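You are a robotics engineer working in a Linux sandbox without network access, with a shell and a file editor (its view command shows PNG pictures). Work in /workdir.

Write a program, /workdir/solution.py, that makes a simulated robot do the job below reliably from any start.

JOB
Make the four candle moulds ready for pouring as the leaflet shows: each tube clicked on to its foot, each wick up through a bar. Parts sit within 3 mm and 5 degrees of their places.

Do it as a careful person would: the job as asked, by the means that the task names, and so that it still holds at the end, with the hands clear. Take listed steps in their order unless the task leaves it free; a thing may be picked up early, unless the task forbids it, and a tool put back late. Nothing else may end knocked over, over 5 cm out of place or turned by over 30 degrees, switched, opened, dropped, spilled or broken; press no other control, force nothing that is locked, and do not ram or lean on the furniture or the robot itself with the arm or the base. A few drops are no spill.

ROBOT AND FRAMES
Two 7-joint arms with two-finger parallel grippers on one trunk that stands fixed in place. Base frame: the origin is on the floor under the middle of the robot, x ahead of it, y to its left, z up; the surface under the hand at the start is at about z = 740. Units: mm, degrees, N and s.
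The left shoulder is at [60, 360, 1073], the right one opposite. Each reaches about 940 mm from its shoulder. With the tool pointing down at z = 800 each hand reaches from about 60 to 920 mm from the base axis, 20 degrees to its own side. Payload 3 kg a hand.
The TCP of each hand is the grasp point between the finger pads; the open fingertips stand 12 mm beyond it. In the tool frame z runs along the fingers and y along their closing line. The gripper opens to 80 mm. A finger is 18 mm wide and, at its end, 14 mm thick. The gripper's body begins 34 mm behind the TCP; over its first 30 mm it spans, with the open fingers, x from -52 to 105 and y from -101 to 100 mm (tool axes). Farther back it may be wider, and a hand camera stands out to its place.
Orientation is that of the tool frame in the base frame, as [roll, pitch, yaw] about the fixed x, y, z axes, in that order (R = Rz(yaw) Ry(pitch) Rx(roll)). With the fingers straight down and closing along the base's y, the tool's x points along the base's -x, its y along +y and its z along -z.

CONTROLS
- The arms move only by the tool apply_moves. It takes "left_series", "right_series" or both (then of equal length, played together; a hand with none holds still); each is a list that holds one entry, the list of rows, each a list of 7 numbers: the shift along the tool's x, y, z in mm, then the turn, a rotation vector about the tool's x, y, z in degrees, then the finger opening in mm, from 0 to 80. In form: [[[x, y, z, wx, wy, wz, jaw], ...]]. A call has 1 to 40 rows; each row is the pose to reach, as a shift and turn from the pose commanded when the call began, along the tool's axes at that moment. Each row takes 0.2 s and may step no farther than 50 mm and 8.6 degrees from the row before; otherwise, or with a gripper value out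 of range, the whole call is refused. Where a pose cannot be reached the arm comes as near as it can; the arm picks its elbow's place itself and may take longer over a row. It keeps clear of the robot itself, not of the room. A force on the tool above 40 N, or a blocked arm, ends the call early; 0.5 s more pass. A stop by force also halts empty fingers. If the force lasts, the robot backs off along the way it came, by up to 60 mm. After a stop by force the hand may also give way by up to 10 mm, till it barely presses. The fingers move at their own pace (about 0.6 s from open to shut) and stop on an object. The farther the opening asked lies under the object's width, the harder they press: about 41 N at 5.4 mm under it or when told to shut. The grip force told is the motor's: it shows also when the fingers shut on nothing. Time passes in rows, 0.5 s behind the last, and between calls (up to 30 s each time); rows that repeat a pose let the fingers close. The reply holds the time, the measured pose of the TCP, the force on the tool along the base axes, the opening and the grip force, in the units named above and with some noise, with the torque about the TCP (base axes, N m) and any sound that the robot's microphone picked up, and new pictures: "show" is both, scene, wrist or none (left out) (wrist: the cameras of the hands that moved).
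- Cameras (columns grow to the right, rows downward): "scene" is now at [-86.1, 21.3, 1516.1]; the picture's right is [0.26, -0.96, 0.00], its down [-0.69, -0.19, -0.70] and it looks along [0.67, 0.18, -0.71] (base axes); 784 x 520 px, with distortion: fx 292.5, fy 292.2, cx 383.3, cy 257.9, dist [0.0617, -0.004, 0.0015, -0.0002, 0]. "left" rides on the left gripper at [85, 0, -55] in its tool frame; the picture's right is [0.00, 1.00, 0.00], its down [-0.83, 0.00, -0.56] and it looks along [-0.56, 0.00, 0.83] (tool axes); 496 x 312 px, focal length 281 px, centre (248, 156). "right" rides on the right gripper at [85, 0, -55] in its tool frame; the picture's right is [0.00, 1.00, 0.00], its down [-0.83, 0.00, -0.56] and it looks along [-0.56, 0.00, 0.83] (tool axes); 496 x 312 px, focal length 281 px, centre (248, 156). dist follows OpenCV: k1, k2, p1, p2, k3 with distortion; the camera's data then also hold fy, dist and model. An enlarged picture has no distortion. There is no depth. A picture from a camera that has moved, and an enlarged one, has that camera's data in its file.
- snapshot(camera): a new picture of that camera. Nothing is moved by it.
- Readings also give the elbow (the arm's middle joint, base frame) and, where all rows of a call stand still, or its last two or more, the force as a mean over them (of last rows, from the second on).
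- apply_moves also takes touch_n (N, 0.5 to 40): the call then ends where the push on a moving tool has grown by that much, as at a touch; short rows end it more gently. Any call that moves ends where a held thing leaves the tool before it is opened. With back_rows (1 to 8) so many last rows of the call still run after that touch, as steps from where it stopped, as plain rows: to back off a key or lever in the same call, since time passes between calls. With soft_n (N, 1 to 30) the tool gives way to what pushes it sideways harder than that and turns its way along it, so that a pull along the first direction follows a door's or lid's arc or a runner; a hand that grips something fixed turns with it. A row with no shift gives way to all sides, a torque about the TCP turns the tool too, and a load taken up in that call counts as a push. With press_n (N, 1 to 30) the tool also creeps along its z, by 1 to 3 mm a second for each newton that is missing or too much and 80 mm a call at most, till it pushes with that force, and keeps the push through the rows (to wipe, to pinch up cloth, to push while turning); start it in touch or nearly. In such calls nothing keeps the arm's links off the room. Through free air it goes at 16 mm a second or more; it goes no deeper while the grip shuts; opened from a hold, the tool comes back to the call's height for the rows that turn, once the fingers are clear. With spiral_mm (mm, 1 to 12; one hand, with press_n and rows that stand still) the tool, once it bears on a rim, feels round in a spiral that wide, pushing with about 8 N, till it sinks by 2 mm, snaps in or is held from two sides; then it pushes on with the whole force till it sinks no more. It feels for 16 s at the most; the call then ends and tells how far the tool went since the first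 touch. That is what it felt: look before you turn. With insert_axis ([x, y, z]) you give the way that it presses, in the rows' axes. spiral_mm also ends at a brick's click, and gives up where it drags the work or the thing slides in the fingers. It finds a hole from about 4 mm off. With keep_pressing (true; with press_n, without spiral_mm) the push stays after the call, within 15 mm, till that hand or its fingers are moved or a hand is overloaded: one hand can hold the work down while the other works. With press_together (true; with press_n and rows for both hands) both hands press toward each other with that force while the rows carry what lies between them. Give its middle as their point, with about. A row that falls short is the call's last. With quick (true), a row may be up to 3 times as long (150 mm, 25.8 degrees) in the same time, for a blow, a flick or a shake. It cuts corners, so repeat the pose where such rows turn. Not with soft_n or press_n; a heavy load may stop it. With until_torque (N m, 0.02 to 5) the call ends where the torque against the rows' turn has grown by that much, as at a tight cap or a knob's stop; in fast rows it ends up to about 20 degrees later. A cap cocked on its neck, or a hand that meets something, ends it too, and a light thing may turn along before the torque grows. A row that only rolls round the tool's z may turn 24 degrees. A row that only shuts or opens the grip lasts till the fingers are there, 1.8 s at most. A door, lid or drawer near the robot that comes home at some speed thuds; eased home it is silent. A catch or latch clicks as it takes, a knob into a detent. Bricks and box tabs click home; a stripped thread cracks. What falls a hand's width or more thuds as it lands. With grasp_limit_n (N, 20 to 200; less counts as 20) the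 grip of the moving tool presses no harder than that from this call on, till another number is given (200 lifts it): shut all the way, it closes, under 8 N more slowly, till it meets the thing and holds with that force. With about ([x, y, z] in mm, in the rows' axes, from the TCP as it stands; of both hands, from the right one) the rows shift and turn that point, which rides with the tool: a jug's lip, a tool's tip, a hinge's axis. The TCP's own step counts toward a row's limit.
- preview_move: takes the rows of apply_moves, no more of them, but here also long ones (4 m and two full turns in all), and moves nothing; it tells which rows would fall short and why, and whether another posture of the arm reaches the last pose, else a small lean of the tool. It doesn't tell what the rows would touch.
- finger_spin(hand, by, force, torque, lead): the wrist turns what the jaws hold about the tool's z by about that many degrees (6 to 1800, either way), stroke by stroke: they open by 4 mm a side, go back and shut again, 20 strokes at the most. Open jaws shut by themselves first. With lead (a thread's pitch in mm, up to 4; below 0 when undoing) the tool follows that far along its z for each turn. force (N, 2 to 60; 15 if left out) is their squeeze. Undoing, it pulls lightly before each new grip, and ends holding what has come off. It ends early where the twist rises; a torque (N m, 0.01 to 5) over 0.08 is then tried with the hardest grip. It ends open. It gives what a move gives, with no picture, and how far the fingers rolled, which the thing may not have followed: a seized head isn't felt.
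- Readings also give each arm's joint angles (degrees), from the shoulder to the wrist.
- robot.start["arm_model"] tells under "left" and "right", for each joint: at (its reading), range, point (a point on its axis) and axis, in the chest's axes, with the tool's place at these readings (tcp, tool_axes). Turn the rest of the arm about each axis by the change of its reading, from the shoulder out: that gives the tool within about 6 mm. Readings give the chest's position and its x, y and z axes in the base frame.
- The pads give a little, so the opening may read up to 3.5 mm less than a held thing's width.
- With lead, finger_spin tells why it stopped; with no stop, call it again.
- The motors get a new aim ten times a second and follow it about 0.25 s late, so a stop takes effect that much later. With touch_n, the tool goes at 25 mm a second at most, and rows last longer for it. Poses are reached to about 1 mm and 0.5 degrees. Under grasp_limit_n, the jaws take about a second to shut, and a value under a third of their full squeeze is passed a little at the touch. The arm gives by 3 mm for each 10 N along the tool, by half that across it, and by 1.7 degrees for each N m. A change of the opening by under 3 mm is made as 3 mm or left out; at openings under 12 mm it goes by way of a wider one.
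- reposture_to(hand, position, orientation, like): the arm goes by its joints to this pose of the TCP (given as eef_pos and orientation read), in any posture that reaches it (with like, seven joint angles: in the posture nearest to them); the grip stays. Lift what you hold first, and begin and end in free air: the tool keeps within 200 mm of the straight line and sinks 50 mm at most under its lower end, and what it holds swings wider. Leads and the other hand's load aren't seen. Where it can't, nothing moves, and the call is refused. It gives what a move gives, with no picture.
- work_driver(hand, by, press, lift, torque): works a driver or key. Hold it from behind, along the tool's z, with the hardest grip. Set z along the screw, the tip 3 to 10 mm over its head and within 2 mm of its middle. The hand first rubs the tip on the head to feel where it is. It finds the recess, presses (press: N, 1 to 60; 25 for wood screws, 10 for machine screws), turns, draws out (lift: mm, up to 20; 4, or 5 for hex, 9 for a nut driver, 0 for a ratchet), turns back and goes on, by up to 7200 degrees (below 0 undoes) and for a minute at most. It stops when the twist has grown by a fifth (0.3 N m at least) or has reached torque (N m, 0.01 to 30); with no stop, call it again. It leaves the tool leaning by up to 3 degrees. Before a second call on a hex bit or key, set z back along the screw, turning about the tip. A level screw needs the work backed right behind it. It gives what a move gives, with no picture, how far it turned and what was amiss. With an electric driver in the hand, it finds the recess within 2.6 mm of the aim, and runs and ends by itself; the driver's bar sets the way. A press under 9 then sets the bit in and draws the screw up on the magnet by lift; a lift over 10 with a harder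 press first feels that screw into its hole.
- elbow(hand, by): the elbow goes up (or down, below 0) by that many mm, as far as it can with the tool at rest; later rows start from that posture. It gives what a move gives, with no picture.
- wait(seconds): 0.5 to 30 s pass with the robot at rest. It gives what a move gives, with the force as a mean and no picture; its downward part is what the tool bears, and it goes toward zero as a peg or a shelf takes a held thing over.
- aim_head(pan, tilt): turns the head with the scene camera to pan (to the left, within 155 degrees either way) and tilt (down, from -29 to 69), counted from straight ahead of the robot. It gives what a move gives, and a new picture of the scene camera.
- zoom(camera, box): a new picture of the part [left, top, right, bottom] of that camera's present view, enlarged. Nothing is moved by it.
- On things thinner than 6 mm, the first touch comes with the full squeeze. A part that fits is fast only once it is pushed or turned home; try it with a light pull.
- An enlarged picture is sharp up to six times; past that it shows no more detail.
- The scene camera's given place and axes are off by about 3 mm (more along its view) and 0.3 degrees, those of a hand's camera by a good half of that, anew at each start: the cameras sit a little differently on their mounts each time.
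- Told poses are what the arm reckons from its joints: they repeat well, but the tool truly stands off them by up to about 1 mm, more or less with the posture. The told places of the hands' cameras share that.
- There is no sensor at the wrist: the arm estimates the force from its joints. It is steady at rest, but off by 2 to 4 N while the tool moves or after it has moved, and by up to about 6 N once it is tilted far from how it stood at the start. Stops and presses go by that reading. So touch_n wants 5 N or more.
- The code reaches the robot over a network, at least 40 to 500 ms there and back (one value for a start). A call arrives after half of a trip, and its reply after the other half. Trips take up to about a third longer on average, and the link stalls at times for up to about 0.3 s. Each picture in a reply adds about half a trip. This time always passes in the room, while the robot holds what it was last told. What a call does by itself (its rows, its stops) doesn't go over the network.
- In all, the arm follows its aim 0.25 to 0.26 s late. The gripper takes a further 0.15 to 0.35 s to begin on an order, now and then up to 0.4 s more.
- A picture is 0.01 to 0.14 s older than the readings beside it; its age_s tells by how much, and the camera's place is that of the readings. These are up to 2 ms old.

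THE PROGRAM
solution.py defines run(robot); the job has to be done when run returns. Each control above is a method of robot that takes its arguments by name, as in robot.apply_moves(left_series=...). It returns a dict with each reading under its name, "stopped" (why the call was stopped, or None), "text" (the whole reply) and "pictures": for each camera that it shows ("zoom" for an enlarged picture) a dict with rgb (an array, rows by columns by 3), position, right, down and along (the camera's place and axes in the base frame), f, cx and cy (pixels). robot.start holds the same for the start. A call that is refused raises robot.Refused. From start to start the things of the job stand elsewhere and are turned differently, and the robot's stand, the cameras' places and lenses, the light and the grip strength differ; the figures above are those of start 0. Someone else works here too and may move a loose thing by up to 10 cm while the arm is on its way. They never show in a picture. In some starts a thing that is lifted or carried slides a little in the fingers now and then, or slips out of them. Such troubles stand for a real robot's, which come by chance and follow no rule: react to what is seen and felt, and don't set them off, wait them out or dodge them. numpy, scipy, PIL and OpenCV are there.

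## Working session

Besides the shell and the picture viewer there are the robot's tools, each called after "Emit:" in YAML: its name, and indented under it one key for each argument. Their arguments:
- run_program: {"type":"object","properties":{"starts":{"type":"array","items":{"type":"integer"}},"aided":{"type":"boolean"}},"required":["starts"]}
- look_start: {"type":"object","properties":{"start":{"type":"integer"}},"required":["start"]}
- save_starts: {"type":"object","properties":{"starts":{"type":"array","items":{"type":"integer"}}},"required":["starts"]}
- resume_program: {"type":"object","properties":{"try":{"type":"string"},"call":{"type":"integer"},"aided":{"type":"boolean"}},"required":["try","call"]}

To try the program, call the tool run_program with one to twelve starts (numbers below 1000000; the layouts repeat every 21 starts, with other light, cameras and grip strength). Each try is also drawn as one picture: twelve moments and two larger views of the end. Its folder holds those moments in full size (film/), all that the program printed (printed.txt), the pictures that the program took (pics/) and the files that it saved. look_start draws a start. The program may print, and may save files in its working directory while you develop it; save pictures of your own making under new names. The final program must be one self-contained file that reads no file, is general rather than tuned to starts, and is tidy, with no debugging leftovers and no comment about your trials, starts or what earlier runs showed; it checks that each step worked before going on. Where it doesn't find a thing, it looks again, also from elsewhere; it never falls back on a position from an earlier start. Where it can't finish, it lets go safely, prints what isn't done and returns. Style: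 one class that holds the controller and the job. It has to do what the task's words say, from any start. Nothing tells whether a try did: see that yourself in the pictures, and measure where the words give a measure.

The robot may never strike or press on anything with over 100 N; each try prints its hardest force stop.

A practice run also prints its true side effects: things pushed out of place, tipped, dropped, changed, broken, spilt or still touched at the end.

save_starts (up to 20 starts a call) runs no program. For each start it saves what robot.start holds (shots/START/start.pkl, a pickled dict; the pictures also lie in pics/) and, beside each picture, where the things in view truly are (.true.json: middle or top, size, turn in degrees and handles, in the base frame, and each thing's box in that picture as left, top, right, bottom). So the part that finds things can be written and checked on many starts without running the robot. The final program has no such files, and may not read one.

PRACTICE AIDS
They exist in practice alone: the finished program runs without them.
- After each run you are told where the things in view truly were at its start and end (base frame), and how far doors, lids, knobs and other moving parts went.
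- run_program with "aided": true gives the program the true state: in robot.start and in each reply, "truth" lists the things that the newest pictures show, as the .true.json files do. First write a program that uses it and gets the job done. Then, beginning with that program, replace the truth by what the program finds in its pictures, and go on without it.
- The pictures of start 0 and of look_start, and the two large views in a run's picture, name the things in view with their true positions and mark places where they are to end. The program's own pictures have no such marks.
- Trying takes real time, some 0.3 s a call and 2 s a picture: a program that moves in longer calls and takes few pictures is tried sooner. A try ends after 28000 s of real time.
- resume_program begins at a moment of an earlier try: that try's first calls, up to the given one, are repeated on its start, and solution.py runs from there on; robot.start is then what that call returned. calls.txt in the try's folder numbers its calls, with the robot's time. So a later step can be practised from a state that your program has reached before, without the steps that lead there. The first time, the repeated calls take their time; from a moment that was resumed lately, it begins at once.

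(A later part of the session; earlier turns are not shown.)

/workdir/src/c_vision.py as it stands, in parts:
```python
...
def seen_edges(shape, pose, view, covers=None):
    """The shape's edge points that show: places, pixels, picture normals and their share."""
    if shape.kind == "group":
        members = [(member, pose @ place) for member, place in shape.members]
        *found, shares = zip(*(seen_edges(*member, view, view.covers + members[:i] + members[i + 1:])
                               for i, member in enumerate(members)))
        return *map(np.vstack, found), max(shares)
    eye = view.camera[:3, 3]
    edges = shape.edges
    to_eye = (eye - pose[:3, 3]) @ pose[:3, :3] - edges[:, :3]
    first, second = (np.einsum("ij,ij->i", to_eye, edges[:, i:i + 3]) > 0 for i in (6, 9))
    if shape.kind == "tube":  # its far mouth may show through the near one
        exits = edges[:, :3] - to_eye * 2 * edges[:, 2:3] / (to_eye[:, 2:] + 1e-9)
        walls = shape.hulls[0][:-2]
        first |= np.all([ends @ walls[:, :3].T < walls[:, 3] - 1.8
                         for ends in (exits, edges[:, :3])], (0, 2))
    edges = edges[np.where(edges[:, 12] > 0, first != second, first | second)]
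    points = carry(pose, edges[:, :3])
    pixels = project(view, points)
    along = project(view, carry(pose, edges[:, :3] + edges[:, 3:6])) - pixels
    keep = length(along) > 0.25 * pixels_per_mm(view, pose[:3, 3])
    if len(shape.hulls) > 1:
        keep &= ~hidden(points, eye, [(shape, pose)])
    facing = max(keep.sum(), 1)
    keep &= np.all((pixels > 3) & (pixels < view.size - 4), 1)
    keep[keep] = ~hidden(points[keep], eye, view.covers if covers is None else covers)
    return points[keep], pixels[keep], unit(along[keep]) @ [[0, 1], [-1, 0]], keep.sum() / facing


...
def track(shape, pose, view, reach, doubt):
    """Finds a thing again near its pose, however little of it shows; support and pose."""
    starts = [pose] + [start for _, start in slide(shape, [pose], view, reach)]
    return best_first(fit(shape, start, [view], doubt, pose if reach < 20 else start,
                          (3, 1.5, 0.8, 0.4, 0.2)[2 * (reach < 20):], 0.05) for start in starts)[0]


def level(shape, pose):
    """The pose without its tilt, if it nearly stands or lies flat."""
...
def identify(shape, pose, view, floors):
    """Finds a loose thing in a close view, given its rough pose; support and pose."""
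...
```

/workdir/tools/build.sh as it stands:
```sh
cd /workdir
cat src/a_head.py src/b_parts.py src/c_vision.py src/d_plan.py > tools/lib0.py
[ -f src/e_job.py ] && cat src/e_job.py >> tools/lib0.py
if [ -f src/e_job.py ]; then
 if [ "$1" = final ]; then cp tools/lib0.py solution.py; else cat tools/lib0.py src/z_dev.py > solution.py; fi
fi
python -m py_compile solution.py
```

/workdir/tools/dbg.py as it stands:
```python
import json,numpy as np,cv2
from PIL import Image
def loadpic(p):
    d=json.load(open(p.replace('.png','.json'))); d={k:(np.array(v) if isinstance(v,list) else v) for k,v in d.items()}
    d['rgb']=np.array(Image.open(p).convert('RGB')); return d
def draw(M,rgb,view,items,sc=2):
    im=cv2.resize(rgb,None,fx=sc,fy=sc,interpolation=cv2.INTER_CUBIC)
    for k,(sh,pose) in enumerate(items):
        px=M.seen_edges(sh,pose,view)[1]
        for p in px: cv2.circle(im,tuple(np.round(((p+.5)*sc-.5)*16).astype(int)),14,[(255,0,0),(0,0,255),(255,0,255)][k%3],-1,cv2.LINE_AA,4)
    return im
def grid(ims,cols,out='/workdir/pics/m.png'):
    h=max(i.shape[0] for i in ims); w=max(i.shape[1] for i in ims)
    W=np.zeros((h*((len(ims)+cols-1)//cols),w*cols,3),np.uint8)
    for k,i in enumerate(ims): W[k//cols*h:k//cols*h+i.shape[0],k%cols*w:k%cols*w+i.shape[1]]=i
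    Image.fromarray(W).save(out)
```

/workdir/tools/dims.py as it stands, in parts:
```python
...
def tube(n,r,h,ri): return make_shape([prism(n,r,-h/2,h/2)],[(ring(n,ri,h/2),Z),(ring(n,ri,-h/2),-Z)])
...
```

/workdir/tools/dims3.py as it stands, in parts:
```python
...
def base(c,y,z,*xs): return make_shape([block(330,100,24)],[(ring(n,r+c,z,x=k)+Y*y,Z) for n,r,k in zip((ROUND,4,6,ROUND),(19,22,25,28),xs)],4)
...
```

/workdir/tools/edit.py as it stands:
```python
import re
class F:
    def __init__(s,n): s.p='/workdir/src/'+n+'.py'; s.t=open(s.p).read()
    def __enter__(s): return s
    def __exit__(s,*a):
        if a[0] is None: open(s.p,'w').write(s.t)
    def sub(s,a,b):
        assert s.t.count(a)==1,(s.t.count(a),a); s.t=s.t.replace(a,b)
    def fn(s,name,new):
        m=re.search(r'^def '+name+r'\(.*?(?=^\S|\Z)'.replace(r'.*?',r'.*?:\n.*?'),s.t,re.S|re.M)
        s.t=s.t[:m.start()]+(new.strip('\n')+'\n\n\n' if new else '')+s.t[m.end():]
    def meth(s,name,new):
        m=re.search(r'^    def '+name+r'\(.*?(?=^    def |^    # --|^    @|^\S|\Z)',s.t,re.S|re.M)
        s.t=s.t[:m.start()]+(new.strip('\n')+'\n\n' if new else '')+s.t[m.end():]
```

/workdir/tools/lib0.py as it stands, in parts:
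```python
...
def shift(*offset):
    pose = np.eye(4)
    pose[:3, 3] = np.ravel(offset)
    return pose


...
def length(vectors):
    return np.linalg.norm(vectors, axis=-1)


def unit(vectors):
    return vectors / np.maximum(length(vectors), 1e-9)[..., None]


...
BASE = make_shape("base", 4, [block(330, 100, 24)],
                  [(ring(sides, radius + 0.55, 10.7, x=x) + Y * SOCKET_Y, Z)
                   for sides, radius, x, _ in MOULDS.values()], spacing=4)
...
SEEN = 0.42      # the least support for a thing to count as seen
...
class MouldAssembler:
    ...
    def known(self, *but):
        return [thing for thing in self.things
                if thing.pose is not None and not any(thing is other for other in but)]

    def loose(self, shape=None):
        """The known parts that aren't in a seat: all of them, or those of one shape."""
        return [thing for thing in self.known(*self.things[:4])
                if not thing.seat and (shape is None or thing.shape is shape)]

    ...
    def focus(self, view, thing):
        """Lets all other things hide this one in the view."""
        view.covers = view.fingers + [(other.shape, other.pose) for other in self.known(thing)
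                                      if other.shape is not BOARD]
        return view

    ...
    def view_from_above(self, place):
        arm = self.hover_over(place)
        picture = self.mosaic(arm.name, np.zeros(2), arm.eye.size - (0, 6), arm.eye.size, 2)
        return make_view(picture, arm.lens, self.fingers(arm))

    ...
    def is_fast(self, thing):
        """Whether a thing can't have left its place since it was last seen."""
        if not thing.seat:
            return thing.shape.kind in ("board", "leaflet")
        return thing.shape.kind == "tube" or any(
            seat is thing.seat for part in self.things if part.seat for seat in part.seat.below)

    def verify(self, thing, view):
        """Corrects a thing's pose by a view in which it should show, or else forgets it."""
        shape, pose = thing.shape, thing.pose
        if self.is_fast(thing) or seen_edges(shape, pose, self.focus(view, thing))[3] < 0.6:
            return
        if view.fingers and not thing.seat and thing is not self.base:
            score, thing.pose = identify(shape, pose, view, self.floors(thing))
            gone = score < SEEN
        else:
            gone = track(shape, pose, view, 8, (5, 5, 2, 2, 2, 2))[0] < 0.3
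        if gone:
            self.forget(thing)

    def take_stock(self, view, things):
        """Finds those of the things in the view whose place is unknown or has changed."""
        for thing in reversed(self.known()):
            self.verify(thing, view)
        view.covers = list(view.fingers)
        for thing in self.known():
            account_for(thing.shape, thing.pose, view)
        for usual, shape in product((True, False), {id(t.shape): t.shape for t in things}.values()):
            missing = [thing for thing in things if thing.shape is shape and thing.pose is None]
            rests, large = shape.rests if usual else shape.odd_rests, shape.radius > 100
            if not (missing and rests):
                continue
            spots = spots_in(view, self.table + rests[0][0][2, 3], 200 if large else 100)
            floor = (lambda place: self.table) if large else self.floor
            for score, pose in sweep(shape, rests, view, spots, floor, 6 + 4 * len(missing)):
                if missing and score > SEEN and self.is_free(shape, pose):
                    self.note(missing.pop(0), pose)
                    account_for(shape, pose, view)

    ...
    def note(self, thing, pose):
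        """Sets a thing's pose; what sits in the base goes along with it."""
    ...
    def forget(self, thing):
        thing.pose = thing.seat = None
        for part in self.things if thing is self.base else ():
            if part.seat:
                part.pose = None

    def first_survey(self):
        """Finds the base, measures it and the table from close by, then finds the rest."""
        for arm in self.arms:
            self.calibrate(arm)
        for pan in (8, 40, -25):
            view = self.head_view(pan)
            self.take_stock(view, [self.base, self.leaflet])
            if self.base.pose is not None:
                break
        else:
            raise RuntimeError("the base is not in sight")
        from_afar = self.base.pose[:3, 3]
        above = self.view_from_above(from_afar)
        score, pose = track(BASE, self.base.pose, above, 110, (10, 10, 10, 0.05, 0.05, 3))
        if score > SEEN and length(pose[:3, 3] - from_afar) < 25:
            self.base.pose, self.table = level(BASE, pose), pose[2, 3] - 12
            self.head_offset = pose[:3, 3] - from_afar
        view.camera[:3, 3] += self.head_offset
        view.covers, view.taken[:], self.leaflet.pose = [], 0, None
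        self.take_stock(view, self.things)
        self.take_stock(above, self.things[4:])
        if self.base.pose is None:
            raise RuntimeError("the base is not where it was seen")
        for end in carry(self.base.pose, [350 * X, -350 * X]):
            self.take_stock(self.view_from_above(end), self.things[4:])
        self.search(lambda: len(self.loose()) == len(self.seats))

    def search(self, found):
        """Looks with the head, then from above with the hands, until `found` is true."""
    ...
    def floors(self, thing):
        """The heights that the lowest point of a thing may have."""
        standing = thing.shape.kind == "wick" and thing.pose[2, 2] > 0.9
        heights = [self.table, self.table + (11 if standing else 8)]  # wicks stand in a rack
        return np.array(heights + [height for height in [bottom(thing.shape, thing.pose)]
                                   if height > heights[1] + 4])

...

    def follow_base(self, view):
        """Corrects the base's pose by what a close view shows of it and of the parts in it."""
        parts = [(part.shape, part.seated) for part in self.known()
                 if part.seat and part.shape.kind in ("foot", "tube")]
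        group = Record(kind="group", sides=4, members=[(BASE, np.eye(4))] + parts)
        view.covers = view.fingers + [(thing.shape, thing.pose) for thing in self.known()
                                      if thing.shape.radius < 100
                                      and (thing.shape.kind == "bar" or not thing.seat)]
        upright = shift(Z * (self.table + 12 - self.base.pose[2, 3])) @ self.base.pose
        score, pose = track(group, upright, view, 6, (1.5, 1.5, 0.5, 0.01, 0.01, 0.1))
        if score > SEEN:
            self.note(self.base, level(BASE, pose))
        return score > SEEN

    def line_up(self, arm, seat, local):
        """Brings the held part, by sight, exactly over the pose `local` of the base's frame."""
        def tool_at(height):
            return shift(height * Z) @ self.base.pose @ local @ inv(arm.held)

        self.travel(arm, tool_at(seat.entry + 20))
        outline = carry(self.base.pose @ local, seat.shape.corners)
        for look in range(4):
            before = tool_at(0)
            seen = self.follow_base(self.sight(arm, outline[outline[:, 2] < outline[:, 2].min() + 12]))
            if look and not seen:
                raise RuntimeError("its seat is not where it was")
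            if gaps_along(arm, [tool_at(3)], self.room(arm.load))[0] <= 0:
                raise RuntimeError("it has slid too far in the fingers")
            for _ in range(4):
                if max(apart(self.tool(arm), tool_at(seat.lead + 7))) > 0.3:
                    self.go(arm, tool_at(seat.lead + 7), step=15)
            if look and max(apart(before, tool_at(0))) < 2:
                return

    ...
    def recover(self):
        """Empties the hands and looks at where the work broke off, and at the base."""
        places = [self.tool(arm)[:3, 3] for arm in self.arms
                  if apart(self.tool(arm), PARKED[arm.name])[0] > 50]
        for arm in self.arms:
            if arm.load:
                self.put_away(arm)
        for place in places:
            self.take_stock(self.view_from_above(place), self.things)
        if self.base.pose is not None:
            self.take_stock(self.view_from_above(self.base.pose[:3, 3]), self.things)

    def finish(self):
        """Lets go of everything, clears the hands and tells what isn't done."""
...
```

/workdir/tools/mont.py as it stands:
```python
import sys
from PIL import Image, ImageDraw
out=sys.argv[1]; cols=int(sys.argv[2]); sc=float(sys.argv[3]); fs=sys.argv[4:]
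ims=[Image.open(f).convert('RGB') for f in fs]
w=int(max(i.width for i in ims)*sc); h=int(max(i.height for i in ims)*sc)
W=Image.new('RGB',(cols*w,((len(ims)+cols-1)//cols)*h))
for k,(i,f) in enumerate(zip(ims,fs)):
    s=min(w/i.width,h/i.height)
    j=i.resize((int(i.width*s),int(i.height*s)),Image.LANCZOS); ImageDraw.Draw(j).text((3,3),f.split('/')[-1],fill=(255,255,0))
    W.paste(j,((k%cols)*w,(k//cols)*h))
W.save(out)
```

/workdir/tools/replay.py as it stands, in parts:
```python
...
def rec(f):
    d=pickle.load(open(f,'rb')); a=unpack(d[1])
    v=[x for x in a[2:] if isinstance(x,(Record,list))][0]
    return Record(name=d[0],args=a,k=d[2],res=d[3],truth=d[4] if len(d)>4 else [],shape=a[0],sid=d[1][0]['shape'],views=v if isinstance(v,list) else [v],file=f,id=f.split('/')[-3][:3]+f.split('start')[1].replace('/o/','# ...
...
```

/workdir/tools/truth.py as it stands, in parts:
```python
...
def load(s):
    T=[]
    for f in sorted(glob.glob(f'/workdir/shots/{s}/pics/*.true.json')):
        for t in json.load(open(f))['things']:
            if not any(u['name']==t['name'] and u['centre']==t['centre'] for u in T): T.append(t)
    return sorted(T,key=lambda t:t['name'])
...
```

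```bash
cd /workdir && W=170 tools/sec 13 'tube of the wide' | head -22; W=170 tools/sec 13 'tube of the wide' 4 | grep -E 'group|stock' | head -6
```

```text
== tube of the wide mould t428 call 268 cpu42
 plan right cost2.6 direct w54 pick [762 -236 795 40 10 58] place [720 5 820 40 12 70] 1.6s
 identify tube 0.88 [761.8 -234 779.4] t0.0 y4.5 d[0.3 0.6 0] r[0 0 9] E[52.8 -90 -4.6] y-80 t0 #084
 plan right cost2.6 direct w54 pick [762 -236 795 40 11 61] place [720 5 820 40 12 70] 1.6s
 settle tube 0.89 [761.8 -233.9 779.4] t0.0 y4.5 d[0 0 0] r[0 0 0] E[52.8 -89.9 -4.6] y-80 t0 #085
 fit tube 0.91 [761.7 -233.9 779.4] t0.0 y4.5 d[0 0 0] r[0 0 0] E[52.7 -89.9 -4.6] y-80 t0 #086
 c277 r 13 T12} at [761.8 -235.6 793.9] d[-0.1 0.3 -0.8] r[-0.1 0 -0.2] F [1.2 -1.1 0.2] gap 66.0 
 c278 r 2 at [761.8 -235.7 793.9] d[0 -0.1 0] r[0 0 0] F [1.1 -1.2 0.1] gap 53.3 
 in_hand tube 0.89 [720.1 7.6 939.9] t0.3 y15.0 d[0.3 0.1 0.3] r[-0.1 -0.4 -0.1] E[105.1 6.6 151.9] y44 t0 #087
 track group 0.75 [716.3 133 752.4] t0.0 y-89.9 d[1.6 3 0] r[0 0 0] E[1.3 3 0.4] y-90 t0 #088
 in_hand tube 0.88 [721.6 10.1 821.6] t0.2 y15.0 d[0 0 0] r[-0.1 0 0] E[106.6 9.1 33.6] y44 t0 #089
 track group 0.84 [715.7 133.4 752.1] t0.0 y-89.9 d[-0.7 0.4 -0.3] r[0 0 0] E[0.7 3.4 0.1] y-90 t0 #090
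 c290 r 18 T7} at [721.8 8.3 829.3] d[0.4 0.1 17.1] r[-0.1 -0.1 0.3] F [0.7 -0.4 0.9] gap 53.3 part z814.8 TOUCH 
 height 10.2
 in_hand tube 0.91 [720.6 10.2 939.7] t0.1 y15.4 d[-0.1 0.2 -0.1] r[0 0 0] E[105.6 9.2 151.7] y44 t0 #091
 track group 0.77 [716.5 135.5 752.5] t0.0 y-89.9 d[0.8 2.1 0] r[0 0 0] E[1.5 5.5 0.5] y-90 t0 #092
 in_hand tube 0.90 [721.2 12 822.1] t0.2 y14.9 d[-0.1 -0.1 0] r[-0.1 0 0] E[106.2 11 34.1] y44 t0 #093
 track group 0.85 [715.6 135.3 752.3] t0.0 y-89.9 d[-0.9 -0.2 -0.2] r[0 0 0] E[0.6 5.3 0.3] y-90 t0 #094
 c305 r 18 T7} at [721.8 11.1 829.3] d[0.6 0.8 17] r[-0.1 -0.4 -0.3] F [0.6 -1.4 1.2] gap 53.3 part z814.8 TOUCH 
 height 10.1
 in_hand tube 0.93 [721.8 11.6 939.6] t0.2 y15.0 d[0.1 0.2 0.2] r[0 0 0] E[106.8 10.6 151.6] y44 t0 #095
 track group 0.77 [716.4 137.4 752.3] t0.0 y-89.9 d[0.8 2 -0.1] r[0 0 0] E[1.4 7.4 0.3] y-90 t0 #096
 track group 0.34 [716.8 144.2 752.2] t0.0 y-89.9 d[1.1 -0.3 -0.2] r[0 0 0] E[1.8 14.2 0.2] y-90 t0 #142
 track group 0.36 [716.2 142.4 752.3] t0.0 y-89.9 d[0.5 -2.1 -0.1] r[0 0 0] E[1.2 12.4 0.3] y-90 t0 #144
 stock c535 #146 
 stock c540 #147 
```

```bash
cd /workdir && python tools/mont.py pics/m.png 2 0.85 runs/017_start13/o/{088,090}.jpg
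```

```text
(no output)
```

View /workdir/pics/m.png

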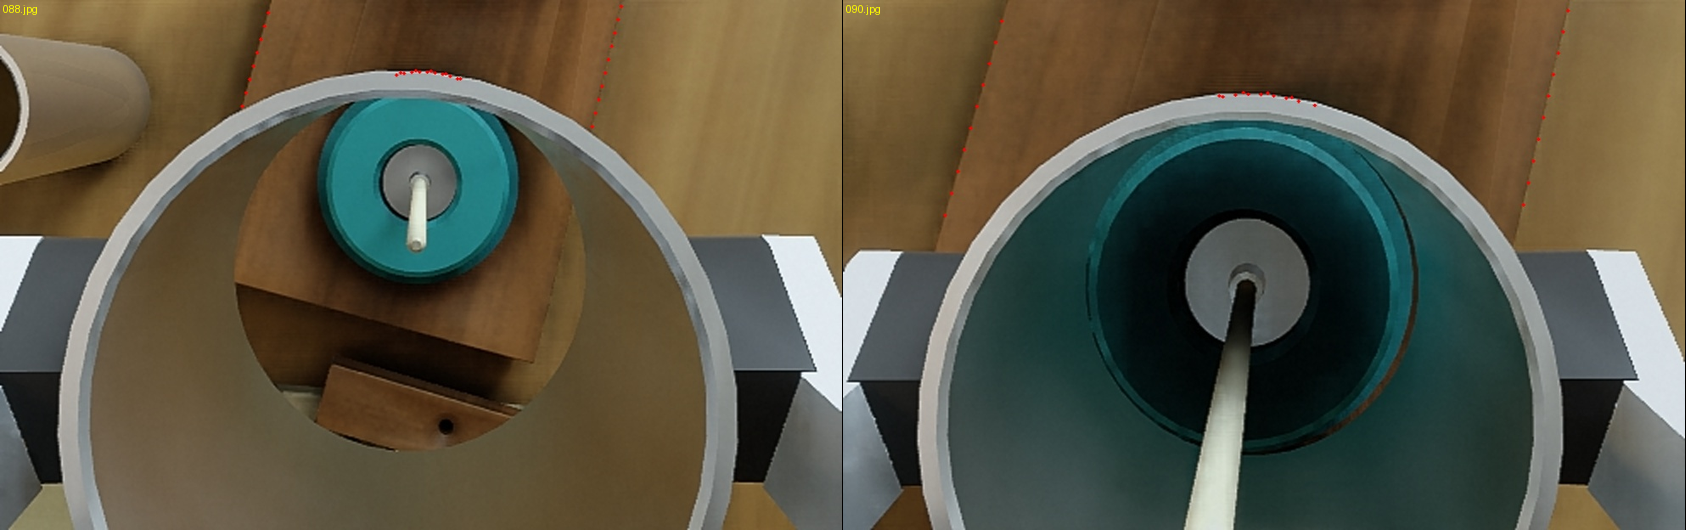

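```bash
cd /workdir/tools && cat > grp.py <<'E'
from replay import *
from multiprocessing import Pool
def job(f):
    d=pickle.load(open(f,'rb'))
    if d[0]!='track' or 'members' not in d[1][0]: return
    r=rec(f); t=[t for t in r.truth if t['name']=='mould base']
    if not t: return
    P=r.args[1].copy()
    if length(P[:3,3]-t[0]['centre'])>2.5: return
    s,Q=track(*r.args); return r.id,s,Q[:3,3]-t[0]['centre']
if __name__=='__main__':
    with Pool(2) as p: R=[x for x in p.map(job,sorted(glob.glob('/workdir/runs/'+sys.argv[1]+'/o/*.pkl')),20) if x]
    print(len(R),np.percentile([x[1] for x in R],[0,5,50]),np.sqrt(np.mean([x[2]**2 for x in R],0)))
    for x in R:
        if x[1]<.48 or length(x[2][:2])>1.9: print(x[0],'%.2f'%x[1],x[2])
E
mv grp.py grpacc.py; python grpacc.py '01[567]*'; python - <<'E'
from edit import F
with F('c_vision') as f:
    f.fn('hidden','''
def hidden(points, eye, covers, margin=0.8):
    """Which of the points lie behind one of the covers, or nearly so, seen from the eye."""
    result = np.zeros(len(points), bool)
    sights = unit(points - eye)
    for shape, pose in covers:
        middle = pose[:3, 3] - eye
        near = np.flatnonzero(middle @ middle - (sights @ middle) ** 2 < shape.radius ** 2)
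        if not len(near):
            continue
        starts = (points[near] - pose[:3, 3]) @ pose[:3, :3]
        rays = -middle @ pose[:3, :3] - starts
        for hull in shape.hulls:
            rate = rays @ hull[:, :3].T + 1e-9
            meet = (hull[:, 3] + margin - starts @ hull[:, :3].T) / rate
            enter = np.where(rate < 0, meet, 0).max(1, initial=0)
            leave = np.where(rate > 0, meet, 1).min(1, initial=1)
            blocked = enter < leave
            if shape.kind == "tube":
                blocked &= ~in_bore(shape, [starts + k[:, None] * rays for k in (enter, leave)], 3)
            result[near] |= blocked
    return result


def in_bore(tube, ends, wall):
    """Which lines, given by their two ends, keep that far inside the sides of a tube."""
    sides = tube.hulls[0][:-2]
    return np.all(np.array(ends) @ sides[:, :3].T < sides[:, 3] - wall, (0, 2))
''')
    f.sub('''        walls = shape.hulls[0][:-2]
        first |= np.all([ends @ walls[:, :3].T < walls[:, 3] - 1.8
                         for ends in (exits, edges[:, :3])], (0, 2))
''','''        first |= in_bore(shape, (exits, edges[:, :3]), 1.8)
''')
    f.sub('hidden(points, eye, [(shape, pose)])','hidden(points, eye, [(shape, pose)], -0.3)')
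with F('e_job') as f:
    f.meth('verify','''
    def verify(self, thing, view):
        """Corrects a thing's pose by a view in which it should show, or else forgets it."""
        shape, pose = thing.shape, thing.pose
        if (pose is None or self.is_fast(thing)
                or seen_edges(shape, pose, self.focus(view, thing))[3] < 0.55):
            return
        if thing.seat or not view.fingers:
            there = track(shape, pose, view, 8, (5, 5, 2, 2, 2, 2))[0] > 0.3
        elif thing is self.base:
            there = self.follow_base(view, 110, (10, 10, 0.5, 0.01, 0.01, 3))
        else:
            score, thing.pose = identify(shape, pose, view, self.floors(thing))
            there = score > SEEN
        if not there:
            self.forget(thing)

    def follow_base(self, view, reach=4, doubt=(1, 1, 0.3, 0.01, 0.01, 0.1)):
        """Corrects the base's pose by what a hand's camera shows of it and of the parts in it."""
        parts = [(part.shape, part.seated) for part in self.known()
                 if part.seat and part.shape.kind in ("foot", "tube")]
        group = Record(kind="group", sides=4, members=[(BASE, np.eye(4))] + parts)
        view.covers = view.fingers + [(thing.shape, thing.pose) for thing in self.known()
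                                      if thing.shape.radius < 100
                                      and (thing.shape.kind == "bar" or not thing.seat)]
        upright = shift(Z * (self.table + 12 - self.base.pose[2, 3])) @ self.base.pose
        score, pose = track(group, upright, view, reach, doubt)
        if score > SEEN:
            self.note(self.base, level(BASE, pose))
        return score > SEEN
''')
    a=f.t.rindex('    def follow_base(self, view):'); b=f.t.index('    def line_up'); f.t=f.t[:a]+f.t[b:]
    f.sub('for thing in reversed(self.known()):','for thing in [self.base] + self.things[:0:-1]:')
    f.sub('''            self.take_stock(self.view_from_above(self.base.pose[:3, 3]), self.things)
''','''            self.take_stock(self.view_from_above(self.base.pose[:3, 3]), self.things)
        self.search(self.all_found)
''')
    f.sub('''        self.search(lambda: len(self.loose()) == len(self.seats))
''','''        self.search(self.all_found)

    def all_found(self):
        return all(thing.pose is not None for thing in self.things[4:])
''')
E
bash build.sh;  python grpacc.py '01[567]*'
```

```text
multiprocessing.pool.RemoteTraceback: 
"""
Traceback (most recent call last):
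  File "/workdir/tools/grpacc.py", line 6, in job
    r=rec(f); t=[t for t in r.truth if t['name']=='mould base']
  File "/workdir/tools/replay.py", line 20, in rec
    d=pickle.load(open(f,'rb')); a=unpack(d[1])
                                   ~~~~~~^^^^^^
  File "/workdir/tools/replay.py", line 11, in unpack
    if isinstance(a,list): return [unpack(x) for x in a]
                                   ~~~~~~^^^
  File "/workdir/tools/replay.py", line 16, in unpack
    v=M.make_view(dict(rgb=rgb,position=c[:3,3],right=c[:3,0],down=c[:3,1],along=c[:3,2],f=a['f'],cx=a['centre'][0],cy=a['centre'][1]),covers=[(SH[i],p) for i,p in a['covers']]); v.rgb=rgb
TypeError: make_view() got an unexpected keyword argument 'covers'
"""

The above exception was the direct cause of the following exception:

Traceback (most recent call last):
  File "/workdir/tools/grpacc.py", line 12, in <module>
    with Pool(2) as p: R=[x for x in p.map(job,sorted(glob.glob('/workdir/runs/'+sys.argv[1]+'/o/*.pkl')),20) if x]
                                     ~~~~~^^^^^^^^^^^^^^^^^^^^^^^^^^^^^^^^^^^^^^^^^^^^^^^^^^^^^^^^^^^^^^^^^^^
TypeError: make_view() got an unexpected keyword argument 'covers'
multiprocessing.pool.RemoteTraceback: 
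"""
Traceback (most recent call last):
  File "/workdir/tools/grpacc.py", line 6, in job
    r=rec(f); t=[t for t in r.truth if t['name']=='mould base']
  File "/workdir/tools/replay.py", line 20, in rec
    d=pickle.load(open(f,'rb')); a=unpack(d[1])
                                   ~~~~~~^^^^^^
  File "/workdir/tools/replay.py", line 11, in unpack
    if isinstance(a,list): return [unpack(x) for x in a]
                                   ~~~~~~^^^
  File "/workdir/tools/replay.py", line 16, in unpack
    v=M.make_view(dict(rgb=rgb,position=c[:3,3],right=c[:3,0],down=c[:3,1],along=c[:3,2],f=a['f'],cx=a['centre'][0],cy=a['centre'][1]),covers=[(SH[i],p) for i,p in a['covers']]); v.rgb=rgb
TypeError: make_view() got an unexpected keyword argument 'covers'
"""

The above exception was the direct cause of the following exception:

Traceback (most recent call last):
  File "/workdir/tools/grpacc.py", line 12, in <module>
    with Pool(2) as p: R=[x for x in p.map(job,sorted(glob.glob('/workdir/runs/'+sys.argv[1]+'/o/*.pkl')),20) if x]
                                     ~~~~~^^^^^^^^^^^^^^^^^^^^^^^^^^^^^^^^^^^^^^^^^^^^^^^^^^^^^^^^^^^^^^^^^^^
TypeError: make_view() got an unexpected keyword argument 'covers'
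```

```bash
cd /workdir && ls && wc -l src/*.py && ls tools && ls runs | tail -20 && cat tools/replay.py
```

```text
__pycache__
pics
runs
shots
solution.py
src
start0
tools
  134 src/a_head.py
  160 src/b_parts.py
  418 src/c_vision.py
  192 src/d_plan.py
  742 src/e_job.py
   95 src/z_dev.py
 1741 total
acc.py
acc2.py
bardim.py
bardim2.py
base_explore.py
build.sh
dbg.py
dims.py
dims2.py
dims3.py
dims4.py
dims5.py
edit.py
grpacc.py
hov.py
lg
lib0.py
mk
mock.py
mont.py
mos.py
plantest.py
replay.py
sec
sm
surv.py
surv2.py
t1.py
t2.py
top.py
truth.py
why.py
010_start9
011_start9
012_start9
013_start13
013_start18
013_start2
014_start18
014_start9
015_start0
015_start5
015_start7
015_start9
016_start0
016_start15
016_start16
016_start5
017_start1
017_start13
017_start20
017_start3
import os; os.environ['OMP_NUM_THREADS']='1'
import sys; sys.path.insert(0,'/workdir/tools')
import pickle,glob,time
import lib0 as M
from lib0 import *
from dbg import draw,grid
np.set_printoptions(precision=2,suppress=True,linewidth=200)
def shapes(): return [BASE,LEAFLET,BOARD,BOARD]+sorted((s.shape for s in M.make_seats()),key=lambda s:s.kind!='tube')+[FINGER]
SH=shapes()
def unpack(a):
    if isinstance(a,list): return [unpack(x) for x in a]
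    if isinstance(a,dict) and 'members' in a: return Record(kind='group',sides=4,members=[(SH[i],p) for i,p in a['members']])
    if isinstance(a,dict) and 'shape' in a: return SH[a['shape']]
    if isinstance(a,dict) and 'view' in a:
        c=a['camera']; rgb=cv2.imdecode(a['rgb'],1)
        v=M.make_view(dict(rgb=rgb,position=c[:3,3],right=c[:3,0],down=c[:3,1],along=c[:3,2],f=a['f'],cx=a['centre'][0],cy=a['centre'][1]),covers=[(SH[i],p) for i,p in a['covers']]); v.rgb=rgb
        return v
    return a
def rec(f):
    d=pickle.load(open(f,'rb')); a=unpack(d[1])
    v=[x for x in a[2:] if isinstance(x,(Record,list))][0]
    return Record(name=d[0],args=a,k=d[2],res=d[3],truth=d[4] if len(d)>4 else [],shape=a[0],sid=d[1][0]['shape'],views=v if isinstance(v,list) else [v],file=f,id=f.split('/')[-3][:3]+f.split('start')[1].replace('/o/','#').replace('.pkl','').join('s '))
def recs(pat,names=None,kinds=None):
    for f in sorted(glob.glob('/workdir/runs/'+pat+'/o/*.pkl')):
        d=pickle.load(open(f,'rb'))
        if (names is None or d[0] in names) and (kinds is None or SH[d[1][0]['shape']].kind in kinds): yield rec(f)
```

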